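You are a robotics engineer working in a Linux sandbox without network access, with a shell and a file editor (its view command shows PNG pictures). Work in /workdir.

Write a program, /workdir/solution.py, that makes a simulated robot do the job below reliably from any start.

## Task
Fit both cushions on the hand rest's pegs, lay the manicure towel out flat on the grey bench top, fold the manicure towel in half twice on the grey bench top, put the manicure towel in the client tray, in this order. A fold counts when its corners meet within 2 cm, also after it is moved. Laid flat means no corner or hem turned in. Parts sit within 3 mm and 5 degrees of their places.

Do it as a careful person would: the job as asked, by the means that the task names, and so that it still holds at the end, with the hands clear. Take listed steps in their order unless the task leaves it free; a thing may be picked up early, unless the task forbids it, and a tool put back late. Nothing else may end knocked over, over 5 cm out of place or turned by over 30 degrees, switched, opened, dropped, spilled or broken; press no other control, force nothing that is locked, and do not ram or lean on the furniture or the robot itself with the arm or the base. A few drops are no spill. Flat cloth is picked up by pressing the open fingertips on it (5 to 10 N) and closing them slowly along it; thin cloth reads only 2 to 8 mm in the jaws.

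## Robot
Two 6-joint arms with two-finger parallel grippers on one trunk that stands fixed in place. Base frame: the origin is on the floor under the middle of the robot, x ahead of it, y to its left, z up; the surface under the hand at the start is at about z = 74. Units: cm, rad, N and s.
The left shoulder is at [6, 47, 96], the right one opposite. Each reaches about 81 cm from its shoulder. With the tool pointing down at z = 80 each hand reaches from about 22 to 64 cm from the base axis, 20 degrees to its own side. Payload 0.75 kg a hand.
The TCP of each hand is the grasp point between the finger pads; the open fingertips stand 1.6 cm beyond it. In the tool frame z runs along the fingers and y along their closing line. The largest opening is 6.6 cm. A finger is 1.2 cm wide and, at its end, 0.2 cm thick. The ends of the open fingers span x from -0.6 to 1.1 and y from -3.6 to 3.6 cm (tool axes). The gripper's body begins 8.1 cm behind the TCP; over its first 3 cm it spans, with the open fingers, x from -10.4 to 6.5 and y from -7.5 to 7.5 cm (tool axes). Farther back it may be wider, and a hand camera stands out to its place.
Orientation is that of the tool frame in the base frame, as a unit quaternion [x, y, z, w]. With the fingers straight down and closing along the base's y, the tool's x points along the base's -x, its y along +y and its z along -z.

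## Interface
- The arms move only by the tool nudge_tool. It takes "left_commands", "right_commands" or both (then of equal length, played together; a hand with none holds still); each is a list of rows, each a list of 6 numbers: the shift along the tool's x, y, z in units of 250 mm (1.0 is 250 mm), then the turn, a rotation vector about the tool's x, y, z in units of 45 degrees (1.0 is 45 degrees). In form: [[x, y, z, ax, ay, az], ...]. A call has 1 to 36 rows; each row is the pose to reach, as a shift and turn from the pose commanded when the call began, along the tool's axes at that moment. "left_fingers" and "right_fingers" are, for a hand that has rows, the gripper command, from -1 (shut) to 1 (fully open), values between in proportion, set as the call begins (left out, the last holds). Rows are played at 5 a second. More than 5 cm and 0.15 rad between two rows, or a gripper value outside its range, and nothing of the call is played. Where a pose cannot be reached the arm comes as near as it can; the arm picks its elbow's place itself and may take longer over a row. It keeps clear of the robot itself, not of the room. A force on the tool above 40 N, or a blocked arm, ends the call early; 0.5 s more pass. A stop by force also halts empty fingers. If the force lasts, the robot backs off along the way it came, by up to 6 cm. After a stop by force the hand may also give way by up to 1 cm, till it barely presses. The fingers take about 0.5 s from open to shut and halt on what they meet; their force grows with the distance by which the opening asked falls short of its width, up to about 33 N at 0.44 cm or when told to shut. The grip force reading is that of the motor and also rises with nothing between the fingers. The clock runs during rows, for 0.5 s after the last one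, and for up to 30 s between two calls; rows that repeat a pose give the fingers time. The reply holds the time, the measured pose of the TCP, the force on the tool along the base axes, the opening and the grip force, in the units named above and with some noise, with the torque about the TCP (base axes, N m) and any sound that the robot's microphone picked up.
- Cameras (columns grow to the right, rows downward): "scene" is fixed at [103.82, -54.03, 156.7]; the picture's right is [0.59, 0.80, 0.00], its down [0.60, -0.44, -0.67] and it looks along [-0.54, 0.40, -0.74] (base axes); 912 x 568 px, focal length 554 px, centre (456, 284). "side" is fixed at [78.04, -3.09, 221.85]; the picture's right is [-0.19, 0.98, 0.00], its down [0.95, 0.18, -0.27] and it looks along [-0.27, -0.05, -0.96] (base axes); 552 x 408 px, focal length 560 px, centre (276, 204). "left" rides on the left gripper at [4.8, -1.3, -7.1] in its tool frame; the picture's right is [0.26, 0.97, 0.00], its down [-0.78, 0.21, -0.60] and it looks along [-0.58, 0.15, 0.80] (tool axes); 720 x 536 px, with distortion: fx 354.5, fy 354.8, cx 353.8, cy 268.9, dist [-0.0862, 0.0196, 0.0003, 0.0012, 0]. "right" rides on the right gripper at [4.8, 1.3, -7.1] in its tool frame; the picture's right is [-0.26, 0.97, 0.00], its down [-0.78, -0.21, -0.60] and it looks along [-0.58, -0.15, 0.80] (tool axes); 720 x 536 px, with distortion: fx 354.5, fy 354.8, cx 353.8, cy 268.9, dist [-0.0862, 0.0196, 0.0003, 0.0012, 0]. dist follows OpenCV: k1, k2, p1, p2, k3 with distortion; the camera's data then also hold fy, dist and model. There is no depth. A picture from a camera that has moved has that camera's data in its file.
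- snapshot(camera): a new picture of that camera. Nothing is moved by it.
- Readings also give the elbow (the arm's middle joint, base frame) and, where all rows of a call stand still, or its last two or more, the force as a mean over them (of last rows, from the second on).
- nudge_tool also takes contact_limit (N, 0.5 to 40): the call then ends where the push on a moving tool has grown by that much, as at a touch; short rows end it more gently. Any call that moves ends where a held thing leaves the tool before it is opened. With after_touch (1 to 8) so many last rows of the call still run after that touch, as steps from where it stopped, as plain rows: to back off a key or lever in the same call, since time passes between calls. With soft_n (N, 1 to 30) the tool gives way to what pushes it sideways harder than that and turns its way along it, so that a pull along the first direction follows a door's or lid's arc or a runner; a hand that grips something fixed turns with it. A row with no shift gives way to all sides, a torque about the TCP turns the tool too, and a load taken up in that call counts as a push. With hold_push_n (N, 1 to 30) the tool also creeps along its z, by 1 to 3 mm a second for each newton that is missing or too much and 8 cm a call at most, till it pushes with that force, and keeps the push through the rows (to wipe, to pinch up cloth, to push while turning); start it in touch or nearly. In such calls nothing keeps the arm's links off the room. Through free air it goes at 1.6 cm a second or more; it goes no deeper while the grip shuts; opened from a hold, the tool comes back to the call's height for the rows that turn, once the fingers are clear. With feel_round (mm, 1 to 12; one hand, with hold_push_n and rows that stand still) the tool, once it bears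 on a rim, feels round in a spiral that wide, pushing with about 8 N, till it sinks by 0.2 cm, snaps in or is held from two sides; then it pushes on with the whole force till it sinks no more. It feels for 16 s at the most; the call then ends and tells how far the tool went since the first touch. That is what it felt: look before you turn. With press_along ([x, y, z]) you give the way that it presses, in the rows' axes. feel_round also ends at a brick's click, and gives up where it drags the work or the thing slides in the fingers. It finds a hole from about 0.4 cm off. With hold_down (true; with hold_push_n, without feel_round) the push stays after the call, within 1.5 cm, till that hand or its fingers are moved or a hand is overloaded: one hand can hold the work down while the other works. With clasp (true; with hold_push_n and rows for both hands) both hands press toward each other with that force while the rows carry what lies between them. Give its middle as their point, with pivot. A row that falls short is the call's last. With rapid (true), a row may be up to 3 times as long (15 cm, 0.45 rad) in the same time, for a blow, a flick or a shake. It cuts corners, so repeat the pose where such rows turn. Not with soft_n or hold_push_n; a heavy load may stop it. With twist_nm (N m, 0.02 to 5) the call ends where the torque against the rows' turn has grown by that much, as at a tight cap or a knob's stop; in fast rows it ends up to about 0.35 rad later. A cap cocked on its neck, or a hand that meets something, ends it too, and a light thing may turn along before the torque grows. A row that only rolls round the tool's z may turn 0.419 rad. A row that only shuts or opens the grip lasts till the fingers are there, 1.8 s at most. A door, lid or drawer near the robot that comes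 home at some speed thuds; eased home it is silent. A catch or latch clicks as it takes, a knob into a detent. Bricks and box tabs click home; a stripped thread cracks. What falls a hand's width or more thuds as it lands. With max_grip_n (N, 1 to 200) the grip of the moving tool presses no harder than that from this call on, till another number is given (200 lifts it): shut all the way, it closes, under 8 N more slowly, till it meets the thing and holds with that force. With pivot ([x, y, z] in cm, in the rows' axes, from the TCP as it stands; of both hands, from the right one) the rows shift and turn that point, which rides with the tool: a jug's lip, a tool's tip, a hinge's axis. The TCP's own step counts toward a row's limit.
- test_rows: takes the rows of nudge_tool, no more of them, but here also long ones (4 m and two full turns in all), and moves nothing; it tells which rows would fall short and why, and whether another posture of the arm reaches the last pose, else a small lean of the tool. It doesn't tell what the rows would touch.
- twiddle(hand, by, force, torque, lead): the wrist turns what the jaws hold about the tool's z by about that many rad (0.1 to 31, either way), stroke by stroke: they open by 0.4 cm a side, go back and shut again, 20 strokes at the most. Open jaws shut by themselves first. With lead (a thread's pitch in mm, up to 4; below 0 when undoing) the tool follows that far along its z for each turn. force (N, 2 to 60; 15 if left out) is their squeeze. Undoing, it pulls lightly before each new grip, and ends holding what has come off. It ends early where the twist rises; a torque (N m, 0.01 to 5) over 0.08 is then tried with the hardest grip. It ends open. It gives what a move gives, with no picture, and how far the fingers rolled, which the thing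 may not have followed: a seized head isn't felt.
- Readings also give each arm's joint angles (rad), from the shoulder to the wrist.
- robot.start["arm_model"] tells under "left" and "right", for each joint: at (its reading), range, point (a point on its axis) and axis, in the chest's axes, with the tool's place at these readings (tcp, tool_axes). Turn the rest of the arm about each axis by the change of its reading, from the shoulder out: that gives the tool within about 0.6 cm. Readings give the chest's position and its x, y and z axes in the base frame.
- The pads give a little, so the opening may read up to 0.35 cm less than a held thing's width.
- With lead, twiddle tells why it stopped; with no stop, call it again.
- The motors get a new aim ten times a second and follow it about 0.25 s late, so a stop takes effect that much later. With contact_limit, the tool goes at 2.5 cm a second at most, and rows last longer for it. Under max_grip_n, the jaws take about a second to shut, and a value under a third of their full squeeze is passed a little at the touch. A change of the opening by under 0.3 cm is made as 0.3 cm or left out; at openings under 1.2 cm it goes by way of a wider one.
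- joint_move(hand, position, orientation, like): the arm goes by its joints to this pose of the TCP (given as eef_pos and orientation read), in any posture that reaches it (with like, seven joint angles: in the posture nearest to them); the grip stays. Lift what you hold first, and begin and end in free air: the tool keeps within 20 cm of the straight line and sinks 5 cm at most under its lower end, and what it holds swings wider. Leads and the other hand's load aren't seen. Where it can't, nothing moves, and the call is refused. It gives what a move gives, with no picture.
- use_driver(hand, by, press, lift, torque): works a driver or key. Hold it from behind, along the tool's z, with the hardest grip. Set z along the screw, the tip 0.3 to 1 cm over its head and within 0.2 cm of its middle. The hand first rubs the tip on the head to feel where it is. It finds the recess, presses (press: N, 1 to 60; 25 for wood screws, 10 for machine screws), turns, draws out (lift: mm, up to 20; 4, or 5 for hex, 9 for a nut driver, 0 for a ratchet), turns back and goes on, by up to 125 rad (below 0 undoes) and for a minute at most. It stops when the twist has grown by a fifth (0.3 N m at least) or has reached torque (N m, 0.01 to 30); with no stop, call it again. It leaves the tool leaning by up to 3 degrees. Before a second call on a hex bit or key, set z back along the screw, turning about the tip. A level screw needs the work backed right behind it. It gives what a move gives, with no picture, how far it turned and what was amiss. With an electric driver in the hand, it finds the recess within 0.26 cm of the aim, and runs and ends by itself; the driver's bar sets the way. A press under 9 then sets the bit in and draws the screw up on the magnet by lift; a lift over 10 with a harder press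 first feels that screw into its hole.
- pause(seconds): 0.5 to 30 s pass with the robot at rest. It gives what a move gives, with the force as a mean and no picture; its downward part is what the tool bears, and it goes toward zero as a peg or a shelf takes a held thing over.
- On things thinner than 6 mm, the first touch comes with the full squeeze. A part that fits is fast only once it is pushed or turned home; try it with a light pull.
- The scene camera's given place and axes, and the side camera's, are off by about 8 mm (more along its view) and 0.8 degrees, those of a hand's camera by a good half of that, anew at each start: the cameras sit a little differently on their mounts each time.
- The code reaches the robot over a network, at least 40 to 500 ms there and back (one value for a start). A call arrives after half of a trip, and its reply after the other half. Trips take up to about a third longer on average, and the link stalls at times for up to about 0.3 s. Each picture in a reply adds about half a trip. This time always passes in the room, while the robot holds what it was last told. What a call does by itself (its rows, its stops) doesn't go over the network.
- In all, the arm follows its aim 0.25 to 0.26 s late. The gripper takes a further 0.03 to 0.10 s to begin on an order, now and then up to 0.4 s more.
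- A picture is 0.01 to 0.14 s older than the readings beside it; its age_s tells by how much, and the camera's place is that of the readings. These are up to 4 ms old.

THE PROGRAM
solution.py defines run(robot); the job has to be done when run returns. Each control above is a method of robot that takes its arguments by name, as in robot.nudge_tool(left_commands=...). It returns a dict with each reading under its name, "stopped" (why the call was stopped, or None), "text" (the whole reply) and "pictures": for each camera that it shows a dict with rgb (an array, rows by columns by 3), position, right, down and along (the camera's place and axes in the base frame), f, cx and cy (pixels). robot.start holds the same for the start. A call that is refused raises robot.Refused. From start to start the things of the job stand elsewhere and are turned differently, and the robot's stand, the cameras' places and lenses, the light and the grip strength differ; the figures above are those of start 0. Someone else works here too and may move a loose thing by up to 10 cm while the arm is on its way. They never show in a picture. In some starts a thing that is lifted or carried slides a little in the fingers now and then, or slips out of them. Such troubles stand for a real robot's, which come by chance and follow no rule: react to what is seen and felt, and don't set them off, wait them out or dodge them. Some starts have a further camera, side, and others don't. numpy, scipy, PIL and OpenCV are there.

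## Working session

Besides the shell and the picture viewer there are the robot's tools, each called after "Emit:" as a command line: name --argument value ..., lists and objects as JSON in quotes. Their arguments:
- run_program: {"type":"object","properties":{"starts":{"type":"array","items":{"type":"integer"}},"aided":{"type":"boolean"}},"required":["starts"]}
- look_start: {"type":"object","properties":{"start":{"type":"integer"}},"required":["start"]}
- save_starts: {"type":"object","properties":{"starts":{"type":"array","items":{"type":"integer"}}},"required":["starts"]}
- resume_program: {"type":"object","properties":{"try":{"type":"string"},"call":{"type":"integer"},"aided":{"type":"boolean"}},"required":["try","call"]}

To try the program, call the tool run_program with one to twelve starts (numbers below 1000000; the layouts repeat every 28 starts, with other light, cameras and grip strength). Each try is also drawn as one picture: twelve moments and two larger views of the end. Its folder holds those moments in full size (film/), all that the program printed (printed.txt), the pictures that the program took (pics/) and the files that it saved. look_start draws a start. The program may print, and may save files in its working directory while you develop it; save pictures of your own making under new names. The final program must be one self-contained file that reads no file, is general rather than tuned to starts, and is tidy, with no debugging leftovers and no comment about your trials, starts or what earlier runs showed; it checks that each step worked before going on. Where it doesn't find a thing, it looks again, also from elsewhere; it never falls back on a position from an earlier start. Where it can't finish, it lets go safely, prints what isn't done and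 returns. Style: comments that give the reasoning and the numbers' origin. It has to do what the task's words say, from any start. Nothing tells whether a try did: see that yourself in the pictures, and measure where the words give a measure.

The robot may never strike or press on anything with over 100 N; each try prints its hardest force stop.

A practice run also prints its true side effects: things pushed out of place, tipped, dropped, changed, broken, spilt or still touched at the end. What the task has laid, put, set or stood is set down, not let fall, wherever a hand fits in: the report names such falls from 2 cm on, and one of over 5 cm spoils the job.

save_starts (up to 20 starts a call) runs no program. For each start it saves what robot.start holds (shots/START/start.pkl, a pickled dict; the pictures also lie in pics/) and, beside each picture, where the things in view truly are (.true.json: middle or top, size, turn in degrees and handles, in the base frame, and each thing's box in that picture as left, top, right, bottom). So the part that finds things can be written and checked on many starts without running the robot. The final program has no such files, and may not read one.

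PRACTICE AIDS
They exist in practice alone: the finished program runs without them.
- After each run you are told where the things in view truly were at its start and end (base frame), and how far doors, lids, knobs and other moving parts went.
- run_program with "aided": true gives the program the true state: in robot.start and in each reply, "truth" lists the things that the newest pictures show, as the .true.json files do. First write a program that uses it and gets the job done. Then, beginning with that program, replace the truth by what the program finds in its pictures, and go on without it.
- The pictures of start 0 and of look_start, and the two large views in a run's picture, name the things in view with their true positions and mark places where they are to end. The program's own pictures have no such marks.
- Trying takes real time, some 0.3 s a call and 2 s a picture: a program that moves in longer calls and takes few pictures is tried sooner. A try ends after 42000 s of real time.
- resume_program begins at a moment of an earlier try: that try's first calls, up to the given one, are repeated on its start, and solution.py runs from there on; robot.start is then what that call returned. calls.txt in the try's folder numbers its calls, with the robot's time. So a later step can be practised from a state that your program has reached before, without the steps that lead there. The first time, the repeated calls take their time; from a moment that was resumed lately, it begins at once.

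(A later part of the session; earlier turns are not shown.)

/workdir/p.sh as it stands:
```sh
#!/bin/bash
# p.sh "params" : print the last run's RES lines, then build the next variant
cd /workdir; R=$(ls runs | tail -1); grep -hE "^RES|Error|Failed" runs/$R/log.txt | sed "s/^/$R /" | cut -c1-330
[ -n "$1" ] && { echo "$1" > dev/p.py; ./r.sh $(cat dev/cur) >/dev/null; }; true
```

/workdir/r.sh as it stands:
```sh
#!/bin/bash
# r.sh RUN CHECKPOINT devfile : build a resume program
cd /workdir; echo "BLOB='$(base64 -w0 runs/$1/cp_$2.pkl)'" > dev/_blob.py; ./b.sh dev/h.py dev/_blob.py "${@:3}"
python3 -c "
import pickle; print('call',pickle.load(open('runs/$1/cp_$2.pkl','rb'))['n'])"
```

Emit:
resume_program --try "042_start5" --call 322 --aided true

```text
start 5: the program ran to its end; ended at 557 s after 39 calls; force stops 0; side effects: none; picture: runs/054_start5/film.png
truly, at the start (base frame, cm): cushion middle [39.5, 39.2, 75.8], turned 127.0 degrees; cushion middle [43.4, 11.7, 75.8], turned -27.0 degrees; manicure towel middle [51.1, -9.8, 76.1], its own corners [[51.1, 1.2, 74.1], [40.4, -8.0, 74.5], [57.4, -20.4, 74.1], [57.5, -4.6, 75.6]], 27% lying open; grey bench top top [58.0, -10.0, 74.0], turned -90.0 degrees; tray top [44.2, -34.8, 74.4], turned -88.0 degrees; hand rest middle [54.0, 24.5, 77.1], turned -90.0 degrees; client tray middle [44.2, -34.8, 75.1], turned -88.0 degrees
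truly, at the end (base frame, cm): cushion middle [54.2, 28.9, 80.8], turned -90.0 degrees; cushion middle [54.2, 20.0, 80.8], turned -90.0 degrees; manicure towel middle [37.9, -4.8, 74.5], its own corners [[44.1, 5.4, 74.5], [43.0, 4.8, 74.3], [44.3, 3.7, 74.1], [46.4, 3.1, 74.1]], 28% lying open; grey bench top top [58.0, -10.0, 74.0], turned -90.0 degrees; tray top [45.2, -38.5, 74.4], turned -84.0 degrees; client tray middle [45.2, -38.5, 75.1], turned -84.0 degrees; hand rest middle [54.2, 24.5, 77.1], turned -90.0 degrees
```

```bash
cd /workdir; ./p.sh "OP,DY,XF,F,SOFT=5.15,-0.1,44.4,16,33"
```

```text
054_start5 RES 5.15 -0.1 44.4 8 12 err [-0.12 -0.08  0.5   0.56] [ 0.02 -0.05  0.59  0.47] jaws ([0.46, 0.99], [0.37, 0.37]) [0.37, 0.35] drawn [ 12.8 -22.1 -22.2  11.6] hang [3.35 2.71 0.46 4.23 2.74 3.74] [5.7 5.6 6.  8.1]
054_start5 RES laid [3.28 1.71 1.27 2.18 1.76 3.81] [[44.1, 5.4, 74.5], [43.0, 4.8, 74.3], [44.3, 3.7, 74.1], [46.4, 3.1, 74.1]]
```

Emit:
resume_program --try "042_start5" --call 322 --aided true

```text
start 5: the program ran to its end; ended at 563 s after 43 calls; force stops 0; side effects: none; picture: runs/055_start5/film.png
truly, at the start (base frame, cm): cushion middle [39.5, 39.2, 75.8], turned 127.0 degrees; cushion middle [43.4, 11.7, 75.8], turned -27.0 degrees; manicure towel middle [51.1, -9.8, 76.1], its own corners [[51.1, 1.2, 74.1], [40.4, -8.0, 74.5], [57.4, -20.4, 74.1], [57.5, -4.6, 75.6]], 27% lying open; grey bench top top [58.0, -10.0, 74.0], turned -90.0 degrees; tray top [44.2, -34.8, 74.4], turned -88.0 degrees; hand rest middle [54.0, 24.5, 77.1], turned -90.0 degrees; client tray middle [44.2, -34.8, 75.1], turned -88.0 degrees
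truly, at the end (base frame, cm): cushion middle [54.2, 28.9, 80.8], turned -90.0 degrees; cushion middle [54.2, 20.0, 80.8], turned -90.0 degrees; manicure towel middle [38.0, -3.8, 74.5], its own corners [[44.4, 5.9, 74.7], [45.4, 5.0, 74.5], [45.8, 4.0, 74.1], [46.5, 3.2, 74.6]], 27% lying open; grey bench top top [58.0, -10.0, 74.0], turned -90.0 degrees; tray top [45.2, -38.5, 74.4], turned -84.0 degrees; client tray middle [45.2, -38.5, 75.1], turned -84.0 degrees; hand rest middle [54.2, 24.5, 77.1], turned -90.0 degrees
```

```bash
cd /workdir; ./p.sh "OP,DY,XF,F,SOFT=6.6,-0.1,44.4,8,12"
```

```text
055_start5 RES 5.15 -0.1 44.4 16 33 err [-0.03 -0.02  0.48  0.3 ] [ 0.01 -0.    0.59  0.42] jaws ([0.33, 0.37], [0.33, 0.37]) [0.26, 0.35] drawn [ 12.7 -22.  -22.   11.4] hang [3.27 2.72 0.33 4.13 2.98 3.45] [5.9 5.8 6.2 8.1]
055_start5 RES laid [3.42 1.15 1.36 1.17 2.44 2.11] [[44.4, 5.9, 74.7], [45.4, 5.0, 74.5], [45.8, 4.0, 74.1], [46.5, 3.2, 74.6]]
```

Emit:
resume_program --try "042_start5" --call 322 --aided true

```text
start 5: the program ran to its end; ended at 536 s after 30 calls; force stops 0; side effects: tw towel is still touched; picture: runs/056_start5/film.png
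truly, at the start (base frame, cm): cushion middle [39.5, 39.2, 75.8], turned 127.0 degrees; cushion middle [43.4, 11.7, 75.8], turned -27.0 degrees; manicure towel middle [51.1, -9.8, 76.1], its own corners [[51.1, 1.2, 74.1], [40.4, -8.0, 74.5], [57.4, -20.4, 74.1], [57.5, -4.6, 75.6]], 27% lying open; grey bench top top [58.0, -10.0, 74.0], turned -90.0 degrees; tray top [44.2, -34.8, 74.4], turned -88.0 degrees; hand rest middle [54.0, 24.5, 77.1], turned -90.0 degrees; client tray middle [44.2, -34.8, 75.1], turned -88.0 degrees
truly, at the end (base frame, cm): cushion middle [54.2, 28.9, 80.8], turned -90.0 degrees; cushion middle [54.2, 20.0, 80.8], turned -90.0 degrees; manicure towel middle [36.4, -5.0, 89.3], its own corners [[34.4, -4.8, 77.0], [38.2, -4.6, 77.3], [43.2, -5.9, 80.2], [43.6, -2.9, 81.6]], 12% lying open; grey bench top top [58.0, -10.0, 74.0], turned -90.0 degrees; tray top [45.2, -38.5, 74.4], turned -84.0 degrees; hand rest middle [54.2, 24.5, 77.1], turned -90.0 degrees; client tray middle [45.2, -38.5, 75.1], turned -84.0 degrees
```

```bash
cd /workdir; ./p.sh
```

```text
056_start5 RES 6.6 -0.1 44.4 8 12 err [-0.01 -0.01  0.51  0.3 ] [0.04 0.05 0.59 0.31] jaws ([0.35, 1.25], [0.33, 1.06]) [0.31, 1.01] drawn [ 12.3 -21.9 -22.1  12. ] hang [10.48  5.92  3.82  3.42  9.43  7.13] [3.  3.3 6.2 7.6]
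```

```bash
cd /workdir; ls; ls src dev; wc -l src/*.py dev/*.py; cat src/10_head.py src/20_geometry.py src/30_arm.py
```

```text
__pycache__
b.sh
crop.sh
dev
last.sh
m.sh
mont.py
p.sh
pics
r.sh
runs
shots
show_truth.py
solution.py
src
start0
v
z.sh
dev:
_blob.py
a1.py
a2.py
a3.py
a4.py
a5.py
a6.py
a7.py
a8.py
b1.py
b2.py
b3.py
col.py
cur
e1.py
e2.py
e3.py
e4.py
err1.pkl
err1.py
err2.py
fing.py
fing2.py
fitrest0.py
h.py
kin.py
ld.py
lib0.py
mont.py
ov.py
p.py
sq.py
t1.py
t10.py
t11.py
t12.py
t13.py
t14.py
t2.py
t3.py
t4.py
t5.py
t6.py
t7.py
t7a.py
t8.py
t9.py
t_spot.py
vis0.py
vis1.py
x.py
y.py

src:
10_head.py
20_geometry.py
30_arm.py
40_vision.py
50_rig.py
60_survey.py
70_cushions.py
75_room.py
80_towel.py
    32 src/10_head.py
   148 src/20_geometry.py
    79 src/30_arm.py
   176 src/40_vision.py
   235 src/50_rig.py
   157 src/60_survey.py
   256 src/70_cushions.py
   118 src/75_room.py
    73 src/80_towel.py
     1 dev/_blob.py
    16 dev/a1.py
    15 dev/a2.py
    24 dev/a3.py
    18 dev/a4.py
    15 dev/a5.py
     8 dev/a6.py
    25 dev/a7.py
    10 dev/a8.py
     9 dev/b1.py
    20 dev/b2.py
    15 dev/b3.py
    32 dev/col.py
    22 dev/e1.py
    23 dev/e2.py
    25 dev/e3.py
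    17 dev/e4.py
    38 dev/err1.py
    38 dev/err2.py
    13 dev/fing.py
    37 dev/fing2.py
    25 dev/fitrest0.py
    62 dev/h.py
    23 dev/kin.py
    36 dev/ld.py
    64 dev/lib0.py
    15 dev/mont.py
    34 dev/ov.py
     1 dev/p.py
    17 dev/sq.py
     6 dev/t1.py
    23 dev/t10.py
     4 dev/t11.py
    11 dev/t12.py
    10 dev/t13.py
    15 dev/t14.py
    39 dev/t2.py
    20 dev/t3.py
     8 dev/t4.py
    12 dev/t5.py
    25 dev/t6.py
     2 dev/t7.py
    32 dev/t7a.py
     9 dev/t8.py
    13 dev/t9.py
    11 dev/t_spot.py
    25 dev/vis0.py
    60 dev/vis1.py
    62 dev/x.py
    89 dev/y.py
  2448 total
"""Fit two cushions on a hand rest, spread a towel, fold it twice and put it in the tray.

Units are cm, rad and N unless a name says degrees; all places are in the base frame.
"""
from collections import namedtuple
from itertools import chain

import cv2
import numpy as np
from scipy.ndimage import gaussian_filter1d, map_coordinates
from scipy.spatial.transform import Rotation

HANDS = ("left", "right")
BENCH_Z = 74.0          # given height of the work surface
MAX_OPENING = 6.6       # given
TIP = np.array([0.35, 0.0, 1.6])    # the middle between the fingertips, in the tool frame

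# Sizes of the things, measured in close pictures of them.
REST_HALF = (9.0, 3.2)  # half length and half width over the legs
PLATE_TOP = 5.0         # the plate's height over the bench
PEG_HEIGHT = 1.2
SEAT_OFFSET = 4.5       # from the rest's middle to the middle of each pair of pegs
CUSHION = (8.6, 5.2, 3.6)
TOWEL_LONG, TOWEL_SHORT = 36.0, 26.0
TRAY_HALF = (11.0, 14.0)
TRAY_RIM, TRAY_FLOOR = 2.2, 0.4


class Failed(Exception):
    """A step did not work; the text says what was seen."""


# ---------------------------------------------------------------- geometry

UP = np.array([0.0, 0.0, 1.0])


class Pose(namedtuple("Pose", "p R")):
    """A place and a rotation matrix."""

    def __matmul__(self, other):
        return Pose(self.p + self.R @ other.p, self.R @ other.R)

    def inverse(self):
        return Pose(-self.R.T @ self.p, self.R.T)

    def apply(self, points):
        return np.asarray(points, float) @ self.R.T + self.p

    def shifted(self, by):
        return Pose(self.p + by, self.R)

    def towards(self, other, share):
        turn = rotvec(self.R.T @ other.R)
        return Pose(self.p + share * (other.p - self.p), self.R @ rotation(share * turn))


def rotation(vector):
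    return cv2.Rodrigues(np.asarray(vector, float))[0]


def rotvec(matrix):
    return Rotation.from_matrix(matrix).as_rotvec()


def about_y(angle):
    c, s = np.cos(angle), np.sin(angle)
    return np.array([[c, 0, s], [0, 1, 0], [-s, 0, c]])


def about_z(angle):
    c, s = np.cos(angle), np.sin(angle)
    return np.array([[c, -s, 0], [s, c, 0], [0, 0, 1]])


def small_pose(six):
    """The pose given by a shift and a rotation vector."""
    return Pose(np.asarray(six[:3], float), rotation(six[3:]))


def flat_pose(place, z=BENCH_Z):
    """The pose of a thing that stands at (x, y, yaw)."""
    return Pose(np.array([place[0], place[1], z]), about_z(place[2]))


def tool_axes(heading, lean=0.0):
    """Fingers down, then leaning by `lean` toward `heading`, the way the hand camera looks.

    The closing line stays level, so both fingertips meet a level surface together.
    """
    return about_z(heading) @ about_y(np.pi - lean)


def tip_pose(point, axes):
    """The TCP pose that puts the middle between the fingertips at a point."""
    return Pose(np.asarray(point, float) - axes @ TIP, axes)


def at_height(xy, height):
    return np.array([xy[0], xy[1], BENCH_Z + height])


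def norm(vector):
    return np.linalg.norm(vector, axis=-1)


def unit(vector):
    return vector / np.maximum(norm(vector), 1e-9)[..., None]


def direction(angle):
    return np.array([np.cos(angle), np.sin(angle)])


def angle_of(vector):
    return np.arctan2(vector[1], vector[0])


def wrap(angle, period=2 * np.pi):
    return (angle + period / 2) % period - period / 2


def grid(*axes):
    return np.stack(np.meshgrid(*axes, indexing="ij"), -1).reshape(-1, len(axes)).astype(float)


def box_distance(points, half):
    """Signed distance of points from a box round the origin."""
    beyond = np.abs(points) - half
    return norm(np.maximum(beyond, 0)) + np.minimum(beyond.max(-1), 0)


def hull_distance(corners, points):
    """Signed distance of 2-D points from the convex hull of some corners."""
    hull = corners[cv2.convexHull(corners.astype(np.float32), returnPoints=False)[:, 0]]
    edges = np.roll(hull, -1, 0) - hull
    normals = unit(np.c_[edges[:, 1], -edges[:, 0]])
    return (points @ normals.T - (hull * normals).sum(1)).max(1)


def robust_fit(groups, values, priors, scales, rounds=6):
    """Gauss-Newton fit with Cauchy weights; changes the blocks named in `priors`.

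    groups: (names, function) pairs, the function giving residuals for `values`.
    priors: name -> (mean, spread).  scales: the residual sizes still trusted, coarse to fine.
    """
    span, size = {}, 0
    for name in priors:
        span[name] = slice(size, size + len(values[name]))
        size += len(values[name])
    mean = np.concatenate([np.broadcast_to(priors[n][0], len(values[n])) for n in priors])
    spread = np.concatenate([np.broadcast_to(priors[n][1], len(values[n])) for n in priors])
    for scale in scales:
        for _ in range(rounds):
            now = np.concatenate([values[n] for n in priors])
            normal, slope = np.diag(spread ** -2.0), (now - mean) / spread ** 2
            for names, function in groups:
                misfit = function(values, scale)
                columns, jacobian = [], []
                for name in (n for n in names if n in span):
                    for k in range(len(values[name])):
                        nudged = values[name].copy()
                        nudged[k] += 1e-5
                        change = (function({**values, name: nudged}, scale) - misfit) / 1e-5
                        jacobian.append(np.where(np.abs(change) < 1e4, change, 0))
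                        columns.append(span[name].start + k)
                if not columns or not len(misfit):
                    continue
                # Points of one outline share their errors: it counts as 20 points at most.
                weight = min(1, 20 / len(misfit)) / (scale ** 2 + misfit ** 2)
                jacobian = np.array(jacobian)
                normal[np.ix_(columns, columns)] += (jacobian * weight) @ jacobian.T
                slope[columns] += (jacobian * weight) @ misfit
            step = -np.linalg.solve(normal, slope)
            for name in priors:
                values[name] = values[name] + step[span[name]]
            if step @ normal @ step < 0.01:
                break


# ---------------------------------------------------------------- the arms

# How far each joint (waist to wrist roll) stays behind its command, a little under the dead
# band that the joint readings show, so that making up for it does not overshoot.
FRICTION = np.array([0.0025, 0.016, 0.004, 0.002, 0.003, 0.002])
ROW_SHIFT, ROW_TURN = 3.2, 0.10     # the limits of 5 cm and 0.15 rad, less room for FRICTION
MAX_ROWS = 36


class Arm:
    """Closed-form kinematics of one arm, and the state of its command."""

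    def __init__(self, name, start):
        self.name = name
        model = start["arm_model"][name]
        points = np.array(model["point"])
        self.shoulder = points[1] + start["chest position"]
        upper = points[3] - points[1]
        self.upper, self.fore = norm(upper), norm(points[5] - points[3])
        self.hand = norm(model["tcp"] - points[5])
        self.bend = np.arctan2(norm(upper[:2]), upper[2]) - model["at"][1]
        self.limits = np.delete(np.array(model["range"]), 2, axis=0)
        self.update(start)
        self.mount = self.read.inverse() @ camera_pose(start["pictures"][name])
        self.aim = self.joints(self.read)   # the joint readings last asked for
        self.lag = np.zeros(6)              # what the command adds to them against friction
        self.pressing = False               # True while something keeps the tool from its aim

    def update(self, reply):
        self.read = Pose(np.array(reply[self.name + "_eef_pos"]),
                         Rotation.from_quat(reply[self.name + "_orientation"]).as_matrix())
        self.opening = reply[self.name + "_opening"]
        self.force = np.array(reply[self.name + "_wrist_force"])

    def links(self, q):
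        """Elbow, wrist and tool pose at joint angles q."""
        plane = about_z(q[0])
        elbow = self.shoulder + self.upper * plane @ about_y(q[1] + self.bend)[:, 2]
        forearm = plane @ about_y(q[1] + q[2])
        wrist = elbow + self.fore * forearm[:, 2]
        axes = forearm @ about_z(q[3]) @ about_y(q[4]) @ about_z(q[5])
        return elbow, wrist, Pose(wrist + self.hand * axes[:, 2], axes)

    def pose_at(self, q):
        return self.links(q)[2]

    def joints(self, pose):
        """Joint angles for a pose, elbow up; the arm is stretched toward one out of reach."""
        to_wrist = pose.p - self.hand * pose.R[:, 2] - self.shoulder
        span = min(norm(to_wrist), self.upper + self.fore - 1e-6)
        slope = np.arctan2(norm(to_wrist[:2]), to_wrist[2])
        spread = (self.upper ** 2 - self.fore ** 2) / span
        upper = slope - np.arccos(np.clip((span + spread) / (2 * self.upper), -1, 1))
        fore = slope + np.arccos(np.clip((span - spread) / (2 * self.fore), -1, 1))
        waist, shoulder = angle_of(to_wrist), upper - self.bend
        wrist = (about_z(waist) @ about_y(fore)).T @ pose.R
        return np.array([waist, shoulder, fore - shoulder, angle_of(wrist[:2, 2]),
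                         np.arccos(np.clip(wrist[2, 2], -1, 1)),
                         np.arctan2(wrist[2, 1], -wrist[2, 0])])

    def joint_errors(self, q, errors):
        """True minus read joint angles: six offsets, and sag of shoulder and elbow."""
        reach = np.sin(q[1] + self.bend) * self.upper + np.sin(q[1] + q[2]) * self.fore
        return errors[:6] + np.array([0, errors[6], errors[7], 0, 0, 0]) * (reach - 50) / 50

    def true_pose(self, read, errors):
        q = self.joints(read)
        return self.pose_at(q + self.joint_errors(q, errors))

    def ease(self, pose):
        """How comfortably the arm holds a pose: below 0 it cannot, from 1 on with room to spare."""
        q = self.joints(pose)
        stretch = self.upper + self.fore - norm(pose.p - self.hand * pose.R[:, 2] - self.shoulder)
        room = np.minimum(q - self.limits[:, 0], self.limits[:, 1] - q).min()
        # Near a straight wrist (q[4] = 0) the forearm would have to spin, so that is kept off.
        return min((stretch - 1.0) / 3.0, (room - 0.15) / 0.2, (q[4] - 0.2) / 0.3,
                   (1.9 - abs(q[3])) / 0.6)
```

```bash
cd /workdir; cat src/40_vision.py src/50_rig.py
```

```text
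# ---------------------------------------------------------------- pictures

# A colour's excess over grey as a weighted sum of red, green and blue.  It is linear, so
# its half-way point across a blurred edge is the edge itself.
TINTS = {"cushion": (-0.6, 1.0, -0.4), "brass": (0.5, 0.5, -1.0), "towel": (0.4, -1.0, 0.6)}
DARK = 58       # fingers and deep shadows stay under this brightness; the bench is over 100
WORK_AREA = grid(np.arange(36, 70), np.arange(-60, 40), [BENCH_Z])  # mostly bare bench


def camera_pose(picture):
    axes = np.array([picture["right"], picture["down"], picture["along"]]).T
    return Pose(np.array(picture["position"], float), Rotation.from_matrix(axes).as_matrix())


class View:
    """One picture with its lens, its pose and its colours balanced on the grey bench."""

    def __init__(self, camera, picture, grey=None):
        self.camera = camera
        self.given = self.pose = camera_pose(picture)
        self.focal = np.array([picture["f"], picture.get("fy", picture["f"])])
        self.centre = np.array([picture["cx"], picture["cy"]])
        self.dist = np.array(picture.get("dist", np.zeros(5)), float)
        rgb = np.asarray(picture["rgb"], np.float32)
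        self.size = np.array(rgb.shape[1::-1])
        self.grey = self.bench_colour(rgb) if grey is None else grey
        self.rgb = rgb / self.grey
        smooth = cv2.GaussianBlur(self.rgb, (0, 0), 1.0)
        self.brightness = smooth.mean(-1)
        # Log ratios to green do not change with shade; the 6 calms the noise in the dark.
        logs = np.log(smooth + 6)
        self.red, self.blue = logs[..., 0] - logs[..., 1], logs[..., 2] - logs[..., 1]

    def bench_colour(self, rgb):
        pixels, seen = self.pixels(WORK_AREA)
        u, v = pixels[seen].round().astype(int).T
        colours = cv2.GaussianBlur(rgb, (0, 0), 1.5)[v, u]
        colours = colours[colours.mean(1) > DARK]
        if len(colours) < 100:
            return np.ones(3, np.float32)
        return np.median(colours / colours.mean(1, keepdims=True), 0)

    def distort(self, ideal):
        k1, k2, p1, p2, k3 = self.dist
        x, y = ideal[..., 0], ideal[..., 1]
        r2 = np.minimum(x * x + y * y, 4)
        gain = 1 + r2 * (k1 + r2 * (k2 + r2 * k3))
        return np.stack([x * gain + 2 * p1 * x * y + p2 * (r2 + 2 * x * x),
                         y * gain + p1 * (r2 + 2 * y * y) + 2 * p2 * x * y], -1)

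    def ideal(self, pixels):
        """Pixels as x/z and y/z of their rays, free of distortion."""
        seen = (np.asarray(pixels, float) - self.centre) / self.focal
        ideal = seen.copy()
        for _ in range(8):
            ideal += seen - self.distort(ideal)
        return ideal

    def pixels(self, points):
        """Where points show, and whether that is inside the picture."""
        local = self.pose.inverse().apply(points)
        pixels = self.distort(local[..., :2] / np.maximum(local[..., 2:], 1e-3))
        pixels = pixels * self.focal + self.centre
        return pixels, (local[..., 2] > 0) & ((pixels >= 1) & (pixels < self.size - 2)).all(-1)

    def rays(self, pixels):
        ideal = self.ideal(pixels)
        return np.concatenate([ideal, np.ones_like(ideal[..., :1])], -1) @ self.pose.R.T

    def on_plane(self, pixels, height):
        """x and y of what pixels show, if it lies at a height over the bench."""
        rays = self.rays(pixels)
        drop = (BENCH_Z + height - self.pose.p[2]) / np.minimum(rays[..., 2:], -1e-3)
        return (self.pose.p + rays * drop)[..., :2]

    def mask(self, kind):
        """Pixels of one material; the bounds lie about half way from grey to its colour.

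        As (red, blue) the towel is near (0.2, 0.33), a cushion (-0.29, -0.18), brass
        (0.25, -0.72) and the wooden floor (0.16, -0.26).
        """
        if kind == "towel":
            found = (self.red + self.blue > 0.22) & (self.blue > 0.1)
        elif kind == "cushion":
            found = (self.red < -0.08) & (self.blue < -0.03) & (self.red + self.blue < -0.16)
            found &= self.red < 0.6 * self.blue
        else:
            found = self.blue + 0.6 * self.red < -0.27
        return cv2.morphologyEx(found.astype(np.uint8), cv2.MORPH_OPEN, np.ones((3, 3), np.uint8))

    def contours(self, kind):
        found = cv2.findContours(self.mask(kind), cv2.RETR_EXTERNAL, cv2.CHAIN_APPROX_NONE)[0]
        return [c[:, 0].astype(float) for c in found if len(c) >= 30]

    def outline(self, kind, contour):
        """A contour moved onto the colour edge, and which of its points are true edges.

        Points next to a finger, a deep shadow or the picture's border are not.
        """
        tint = cv2.GaussianBlur(self.rgb @ np.float32(TINTS[kind]), (0, 0), 0.7)
        points, outward = snap_to_edge(contour, tint)
        true = sample(self.brightness, points + 5 * outward) > DARK
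        return points, true & ((contour > 4) & (contour < self.size - 5)).all(1)

    def edge_points(self, kind, contours, hiding=None):
        """Up to about 200 true edge points of some contours, in ideal coordinates.

        Points next to a material that may be hiding this one are left out.
        """
        outlines = [self.outline(kind, contour) for contour in contours]
        points = np.concatenate([np.zeros((0, 2))] + [p[true] for p, true in outlines])
        if hiding:
            points = points[sample(cv2.dilate(self.mask(hiding), np.ones((17, 17))), points) == 0]
        return self.ideal(points[::1 + len(points) // 200])


def sample(image, pixels):
    return map_coordinates(image, [pixels[..., 1], pixels[..., 0]], order=1, mode="nearest")


def snap_to_edge(contour, image):
    """Contour points moved to where the image falls off outward, and that outward direction."""
    points = gaussian_filter1d(contour, 1.5, axis=0, mode="wrap")
    along = unit(np.roll(points, -2, 0) - np.roll(points, 2, 0))
    outward = np.c_[-along[:, 1], along[:, 0]]
    steps = np.arange(-5, 5.1, 0.5)
    middles = (steps[1:] + steps[:-1]) / 2
    profile = sample(image, points[:, None] + steps[:, None] * outward[:, None])
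    fall = np.maximum(-np.diff(profile), 0) * np.exp(-(middles / 4) ** 2)
    fall = np.maximum(fall - 0.4 * fall.max(1, keepdims=True), 0)
    offset = (fall * middles).sum(1) / (fall.sum(1) + 1e-9)
    return points + offset[:, None] * outward, outward


def fingertip_shape():
    """The last 3.6 cm of both open fingers in the tool frame, as fitted to their outline."""
    return [np.r_[grid([-0.14, 0.86], side * (MAX_OPENING / 2 + np.array([0, 0.18])), [1.6]),
                  grid([-1.37, 1.58], side * (MAX_OPENING / 2 + np.array([0.33, 1.72])), [-2.0])]
            for side in (-1, 1)]


def rest_shape():
    """Plate and legs as boxes; the legs stand 3 mm lower than the plate, on 1 mm of felt."""
    length, width = REST_HALF
    legs = [grid([end * (length - 0.55), end * length], [-width, width], [0.1, PLATE_TOP - 0.3])
            for end in (-1, 1)]
    return [grid([-length, length], [-2.66, 2.66], [PLATE_TOP - 0.45, PLATE_TOP])] + legs


def cushion_shape():
    """A box with rounded corners and a domed top, as fitted to its outline."""
    half, height, corner, top, foot = np.array([4.27, 2.56]), 3.86, 0.92, 1.44, 0.26
    quarter = np.linspace(0, np.pi / 2, 5)
    rings = [(top * (1 - np.cos(a)), height - top * (1 - np.sin(a))) for a in quarter]
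    rings += [(0, foot), (foot, 0)]
    points = [np.r_[sign * (half - corner + (corner - inset) * direction(a)), z]
              for inset, z in rings for a in quarter for sign in grid([-1, 1], [-1, 1])]
    return [np.array(points)]


FINGERTIP_SHAPE, REST_SHAPE, CUSHION_SHAPE = fingertip_shape(), rest_shape(), cushion_shape()


def outline_misfit(shape, in_camera, points, scale):
    """Distances, in hand-camera pixels, of edge points from the outline of convex parts."""
    distances = []
    for part in shape:
        local = in_camera.apply(part)
        distances.append(hull_distance(local[:, :2] / np.maximum(local[:, 2:], 0.5), points))
    distances = 355 * np.array(distances)
    if scale > 2:
        return distances.min(0)
    # Close to the fit any part's edge will do: a leg's face can mirror the bench and vanish.
    return distances[np.abs(distances).argmin(0), np.arange(len(points))]


# ---------------------------------------------------------------- moving and looking

# Spreads of what the readings get wrong.  The tool lies 2 to 6 degrees off, mostly through
# the wrist's joints; the cameras' figures are the given ones.
JOINT_PRIOR = (np.radians([0, 0, 0, 0, 0, 0, 0.7, 0]),
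               np.radians([1.2, 0.8, 1.0, 2.5, 2.0, 1.7, 0.6, 0.6]))
HAND_CAMERA_PRIOR = (0, np.array([0.25, 0.25, 0.45, 0.005, 0.005, 0.005]))
FIXED_CAMERA_PRIOR = (0, np.array([0.5, 0.5, 0.9, 0.009, 0.009, 0.009]))
PLACE_PRIOR = np.array([5.0, 5.0, 0.5])
SCALES = (25, 9, 4, 2, 1)   # pixels of misfit still trusted, from coarse to fine


class Rig:
    """The robot in true poses: readings and cameras corrected by what the pictures show."""

    def __init__(self, robot):
        self.robot = robot
        self.arms = {hand: Arm(hand, robot.start) for hand in HANDS}
        self.fixed_cameras = [c for c in robot.start["pictures"] if c not in HANDS]
        self.priors, self.sightings, self.greys = {}, [], {}
        for hand in HANDS:
            self.priors[hand + " joints"] = JOINT_PRIOR
            self.priors[hand] = HAND_CAMERA_PRIOR
        self.priors.update({camera: FIXED_CAMERA_PRIOR for camera in self.fixed_cameras})
        self.values = {name: mean + 0 * spread for name, (mean, spread) in self.priors.items()}
        self.first_views = [self.view(*item) for item in robot.start["pictures"].items()]

    # -- cameras

    def camera_at(self, view):
        """The names of the values that a view's true pose depends on, and that function."""
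        name, given = view.camera, view.given
        if name not in HANDS:
            return [name], lambda values: given @ small_pose(values[name])
        arm = self.arms[name]
        q = arm.joints(given @ arm.mount.inverse())

        def pose(values):
            tool = arm.pose_at(q + arm.joint_errors(q, values[name + " joints"]))
            return tool @ arm.mount @ small_pose(values[name])
        return [name, name + " joints"], pose

    def place_view(self, view):
        view.pose = self.camera_at(view)[1](self.values)
        return view

    def view(self, camera, picture):
        view = View(camera, picture, self.greys.get(camera))
        self.greys[camera] = view.grey
        return self.place_view(view)

    def look(self, camera):
        return self.view(camera, self.robot.snapshot(camera=camera)["pictures"][camera])

    def add_thing(self, name, place):
        self.values[name] = np.array(place, float)
        self.priors[name] = (self.values[name].copy(), PLACE_PRIOR)

    def sighting(self, view, name, shape, points):
        """The fit's term for edge points of a thing that stands on the bench."""
        names, camera = self.camera_at(view)
        whole, outermost = [np.concatenate(shape)], points[hull_distance(points, points) > -0.005]

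        def misfit(values, scale):
            in_camera = camera(values).inverse() @ flat_pose(values[name])
            if scale > 8:   # far from the fit, a part's inner edge would mislead it
                return outline_misfit(whole, in_camera, outermost, scale)
            return outline_misfit(shape, in_camera, points, scale)
        return names + [name], misfit

    def refit(self, scales=SCALES):
        robust_fit(self.sightings, self.values, self.priors, scales)

    # -- poses

    def pose(self, hand):
        arm = self.arms[hand]
        return arm.true_pose(arm.read, self.values[hand + " joints"])

    def tips(self, hand):
        return self.pose(hand).apply(TIP)

    def aim(self, hand):
        """Where a hand's next move begins: where it is, or where it presses toward."""
        arm = self.arms[hand]
        read = arm.pose_at(arm.aim) if arm.pressing else arm.read
        return arm.true_pose(read, self.values[hand + " joints"])

    def gaze(self, hand, target, heading, lean, distance):
        """The tool pose whose camera sees a point in the gap between the open fingers."""
        axes, mount = tool_axes(heading, lean), self.arms[hand].mount
        return Pose(target - axes @ (mount.p + distance * mount.R[:, 2]), axes)

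    # -- moves

    def play(self, paths, grips=None, pressing=False, **options):
        """Follow equally long lists of true poses; False if a force stopped it."""
        length = len(next(iter(paths.values())))
        for first in range(0, length, MAX_ROWS):
            call = {hand + "_commands": self.rows(hand, path[first:first + MAX_ROWS])
                    for hand, path in paths.items()}
            reply = self.send(call, grips if first == 0 else None, options)
            if reply["stopped"]:
                return False
            for hand in paths:
                self.arms[hand].pressing = pressing
        return True

    def rows(self, hand, path):
        """Rows for true poses, each joint led by its friction in the way that it turns."""
        arm, errors = self.arms[hand], self.values[hand + " joints"]
        if not arm.pressing:
            arm.aim = arm.joints(arm.read)
        to_rows = arm.pose_at(arm.aim + arm.lag).inverse()
        rows = []
        for pose in path:
            q = arm.joints(pose)
            q = q - arm.joint_errors(q, errors)
            arm.lag = np.clip(arm.lag + 8 * (q - arm.aim), -FRICTION, FRICTION)
            arm.aim = q
            step = to_rows @ arm.pose_at(q + arm.lag)
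            rows.append(np.r_[step.p / 25, rotvec(step.R) / (np.pi / 4)].tolist())
        return rows

    def send(self, call, grips, options):
        for hand, opening in (grips or {}).items():
            call[hand + "_fingers"] = float(np.clip(2 * opening / MAX_OPENING - 1, -1, 1))
        try:
            reply = self.robot.nudge_tool(**call, **options)
        except self.robot.Refused as refusal:
            raise Failed(f"a move was refused: {refusal}") from refusal
        for arm in self.arms.values():
            arm.update(reply)
            if reply["stopped"] and arm.name + "_commands" in call:
                # A stop sets the command to where the tool is.
                arm.pressing, arm.lag = False, np.zeros(6)
        return reply

    def hold(self, hands, rows, grips=None, **options):
        """Keep the command as it is for some rows, to let fingers or cloth come to rest."""
        return self.send({hand + "_commands": [[0.0] * 6] * rows for hand in hands}, grips, options)

    def grip(self, hand, opening, **options):
        self.hold([hand], 2, {hand: opening}, **options)

    def paths(self, routes, speed):
        """Rows along each hand's list of poses, in step, starting and ending gently."""
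        routes = {hand: [self.aim(hand)] + list(route) for hand, route in routes.items()}
        legs = np.max([[max(norm(b.p - a.p) / min(speed, ROW_SHIFT),
                            norm(rotvec(a.R.T @ b.R)) / ROW_TURN, 1e-3)
                        for a, b in zip(route, route[1:])] for route in routes.values()], axis=0)
        ends = np.r_[0, np.cumsum(legs)]
        count = int(np.ceil(ends[-1])) + 2 * (ends[-1] > 2)
        pace = np.minimum(np.minimum(np.arange(1, count + 1), np.arange(count, 0, -1)) / 3, 1)
        marks = np.interp(ends[-1] * np.cumsum(pace) / pace.sum(), ends, np.arange(len(ends)))
        index = np.minimum(marks.astype(int), len(legs) - 1)
        return {hand: [route[i].towards(route[i + 1], mark - i) for i, mark in zip(index, marks)]
                for hand, route in routes.items()}

    def follow(self, routes, speed=ROW_SHIFT, **options):
        """Straight lines through lists of poses, at `speed` cm a row."""
        if not self.play(self.paths(routes, speed), **options):
            raise Failed("a move was stopped by a force")

    def move(self, hand, *poses, **options):
        self.follow({hand: poses}, **options)

    def travel(self, goals, **options):
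        """Through free air, turning the way that the joints' ranges allow."""
        routes = {}
        for hand, goal in goals.items():
            arm, start = self.arms[hand], self.aim(hand)
            q0, q1 = arm.joints(start), arm.joints(goal)
            routes[hand] = []
            for share in np.linspace(0, 1, 7)[1:]:
                by_joints = arm.pose_at(q0 + share * (q1 - q0))
                straight = Pose(start.p + share * (goal.p - start.p), by_joints.R)
                routes[hand].append(straight if arm.ease(straight) > 0 else by_joints)
        self.follow(routes, **options)

    def settle(self, hand, pose, within=0.1):
        """Go to a pose in free air and take out what friction leaves of the way.

        The height may be three times as far off: the shoulder has the most friction.
        """
        for _ in range(6):
            if norm((self.pose(hand).p - pose.p) / [1, 1, 3]) < within:
                return
            self.move(hand, pose, speed=1.5)

    def rise(self, hands, height, **options):
        """Straight up until the fingertips are at least this high over the bench."""
        lifts = {hand: BENCH_Z + height - self.aim(hand).apply(TIP)[2] for hand in hands}
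        routes = {hand: [self.aim(hand).shifted(lift * UP)]
                  for hand, lift in lifts.items() if lift > 0.3}
        if routes:
            self.follow(routes, **options)

    def park(self, hands=HANDS):
        """Out of the way on the hand's own side, open, above everything on the bench."""
        self.rise(hands, 14)
        self.travel({hand: tip_pose([30, 36 * side(hand), BENCH_Z + 24], tool_axes(0))
                     for hand in hands}, grips={hand: MAX_OPENING for hand in hands})


def side(hand):
    return 1 if hand == "left" else -1


def other(hand):
    return "right" if hand == "left" else "left"


def bearing(rig, hand, point):
    """The heading from a hand's shoulder to a point."""
    return angle_of(np.asarray(point)[:2] - rig.arms[hand].shoulder[:2])


def hand_points(opening):
    """Points on the fingers and on the underside of the gripper's body (given), tool frame."""
    points = [grid(np.linspace(-10.4, 6.5, 8), np.linspace(-7.5, 7.5, 7), [-8.1])]
    for z in np.linspace(1.6, -6.5, 7):
        back = 1.6 - z      # the taper of the fingertips, carried on
        outer = opening / 2 + 0.18 + 0.43 * back
        points.append(grid([-0.14 - 0.34 * back, 0.86 + 0.2 * back], [-outer, outer], [z]))
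    return np.concatenate(points)


def clearance(pose, opening, obstacles):
    """The least distance from a hand to boxes, each given by its place, half sizes and height."""
    points = pose.apply(hand_points(opening))
    return min([10.0] + [box_distance(flat_pose(place).inverse().apply(points), [*half, height]).min()
                         for place, half, height in obstacles])
```

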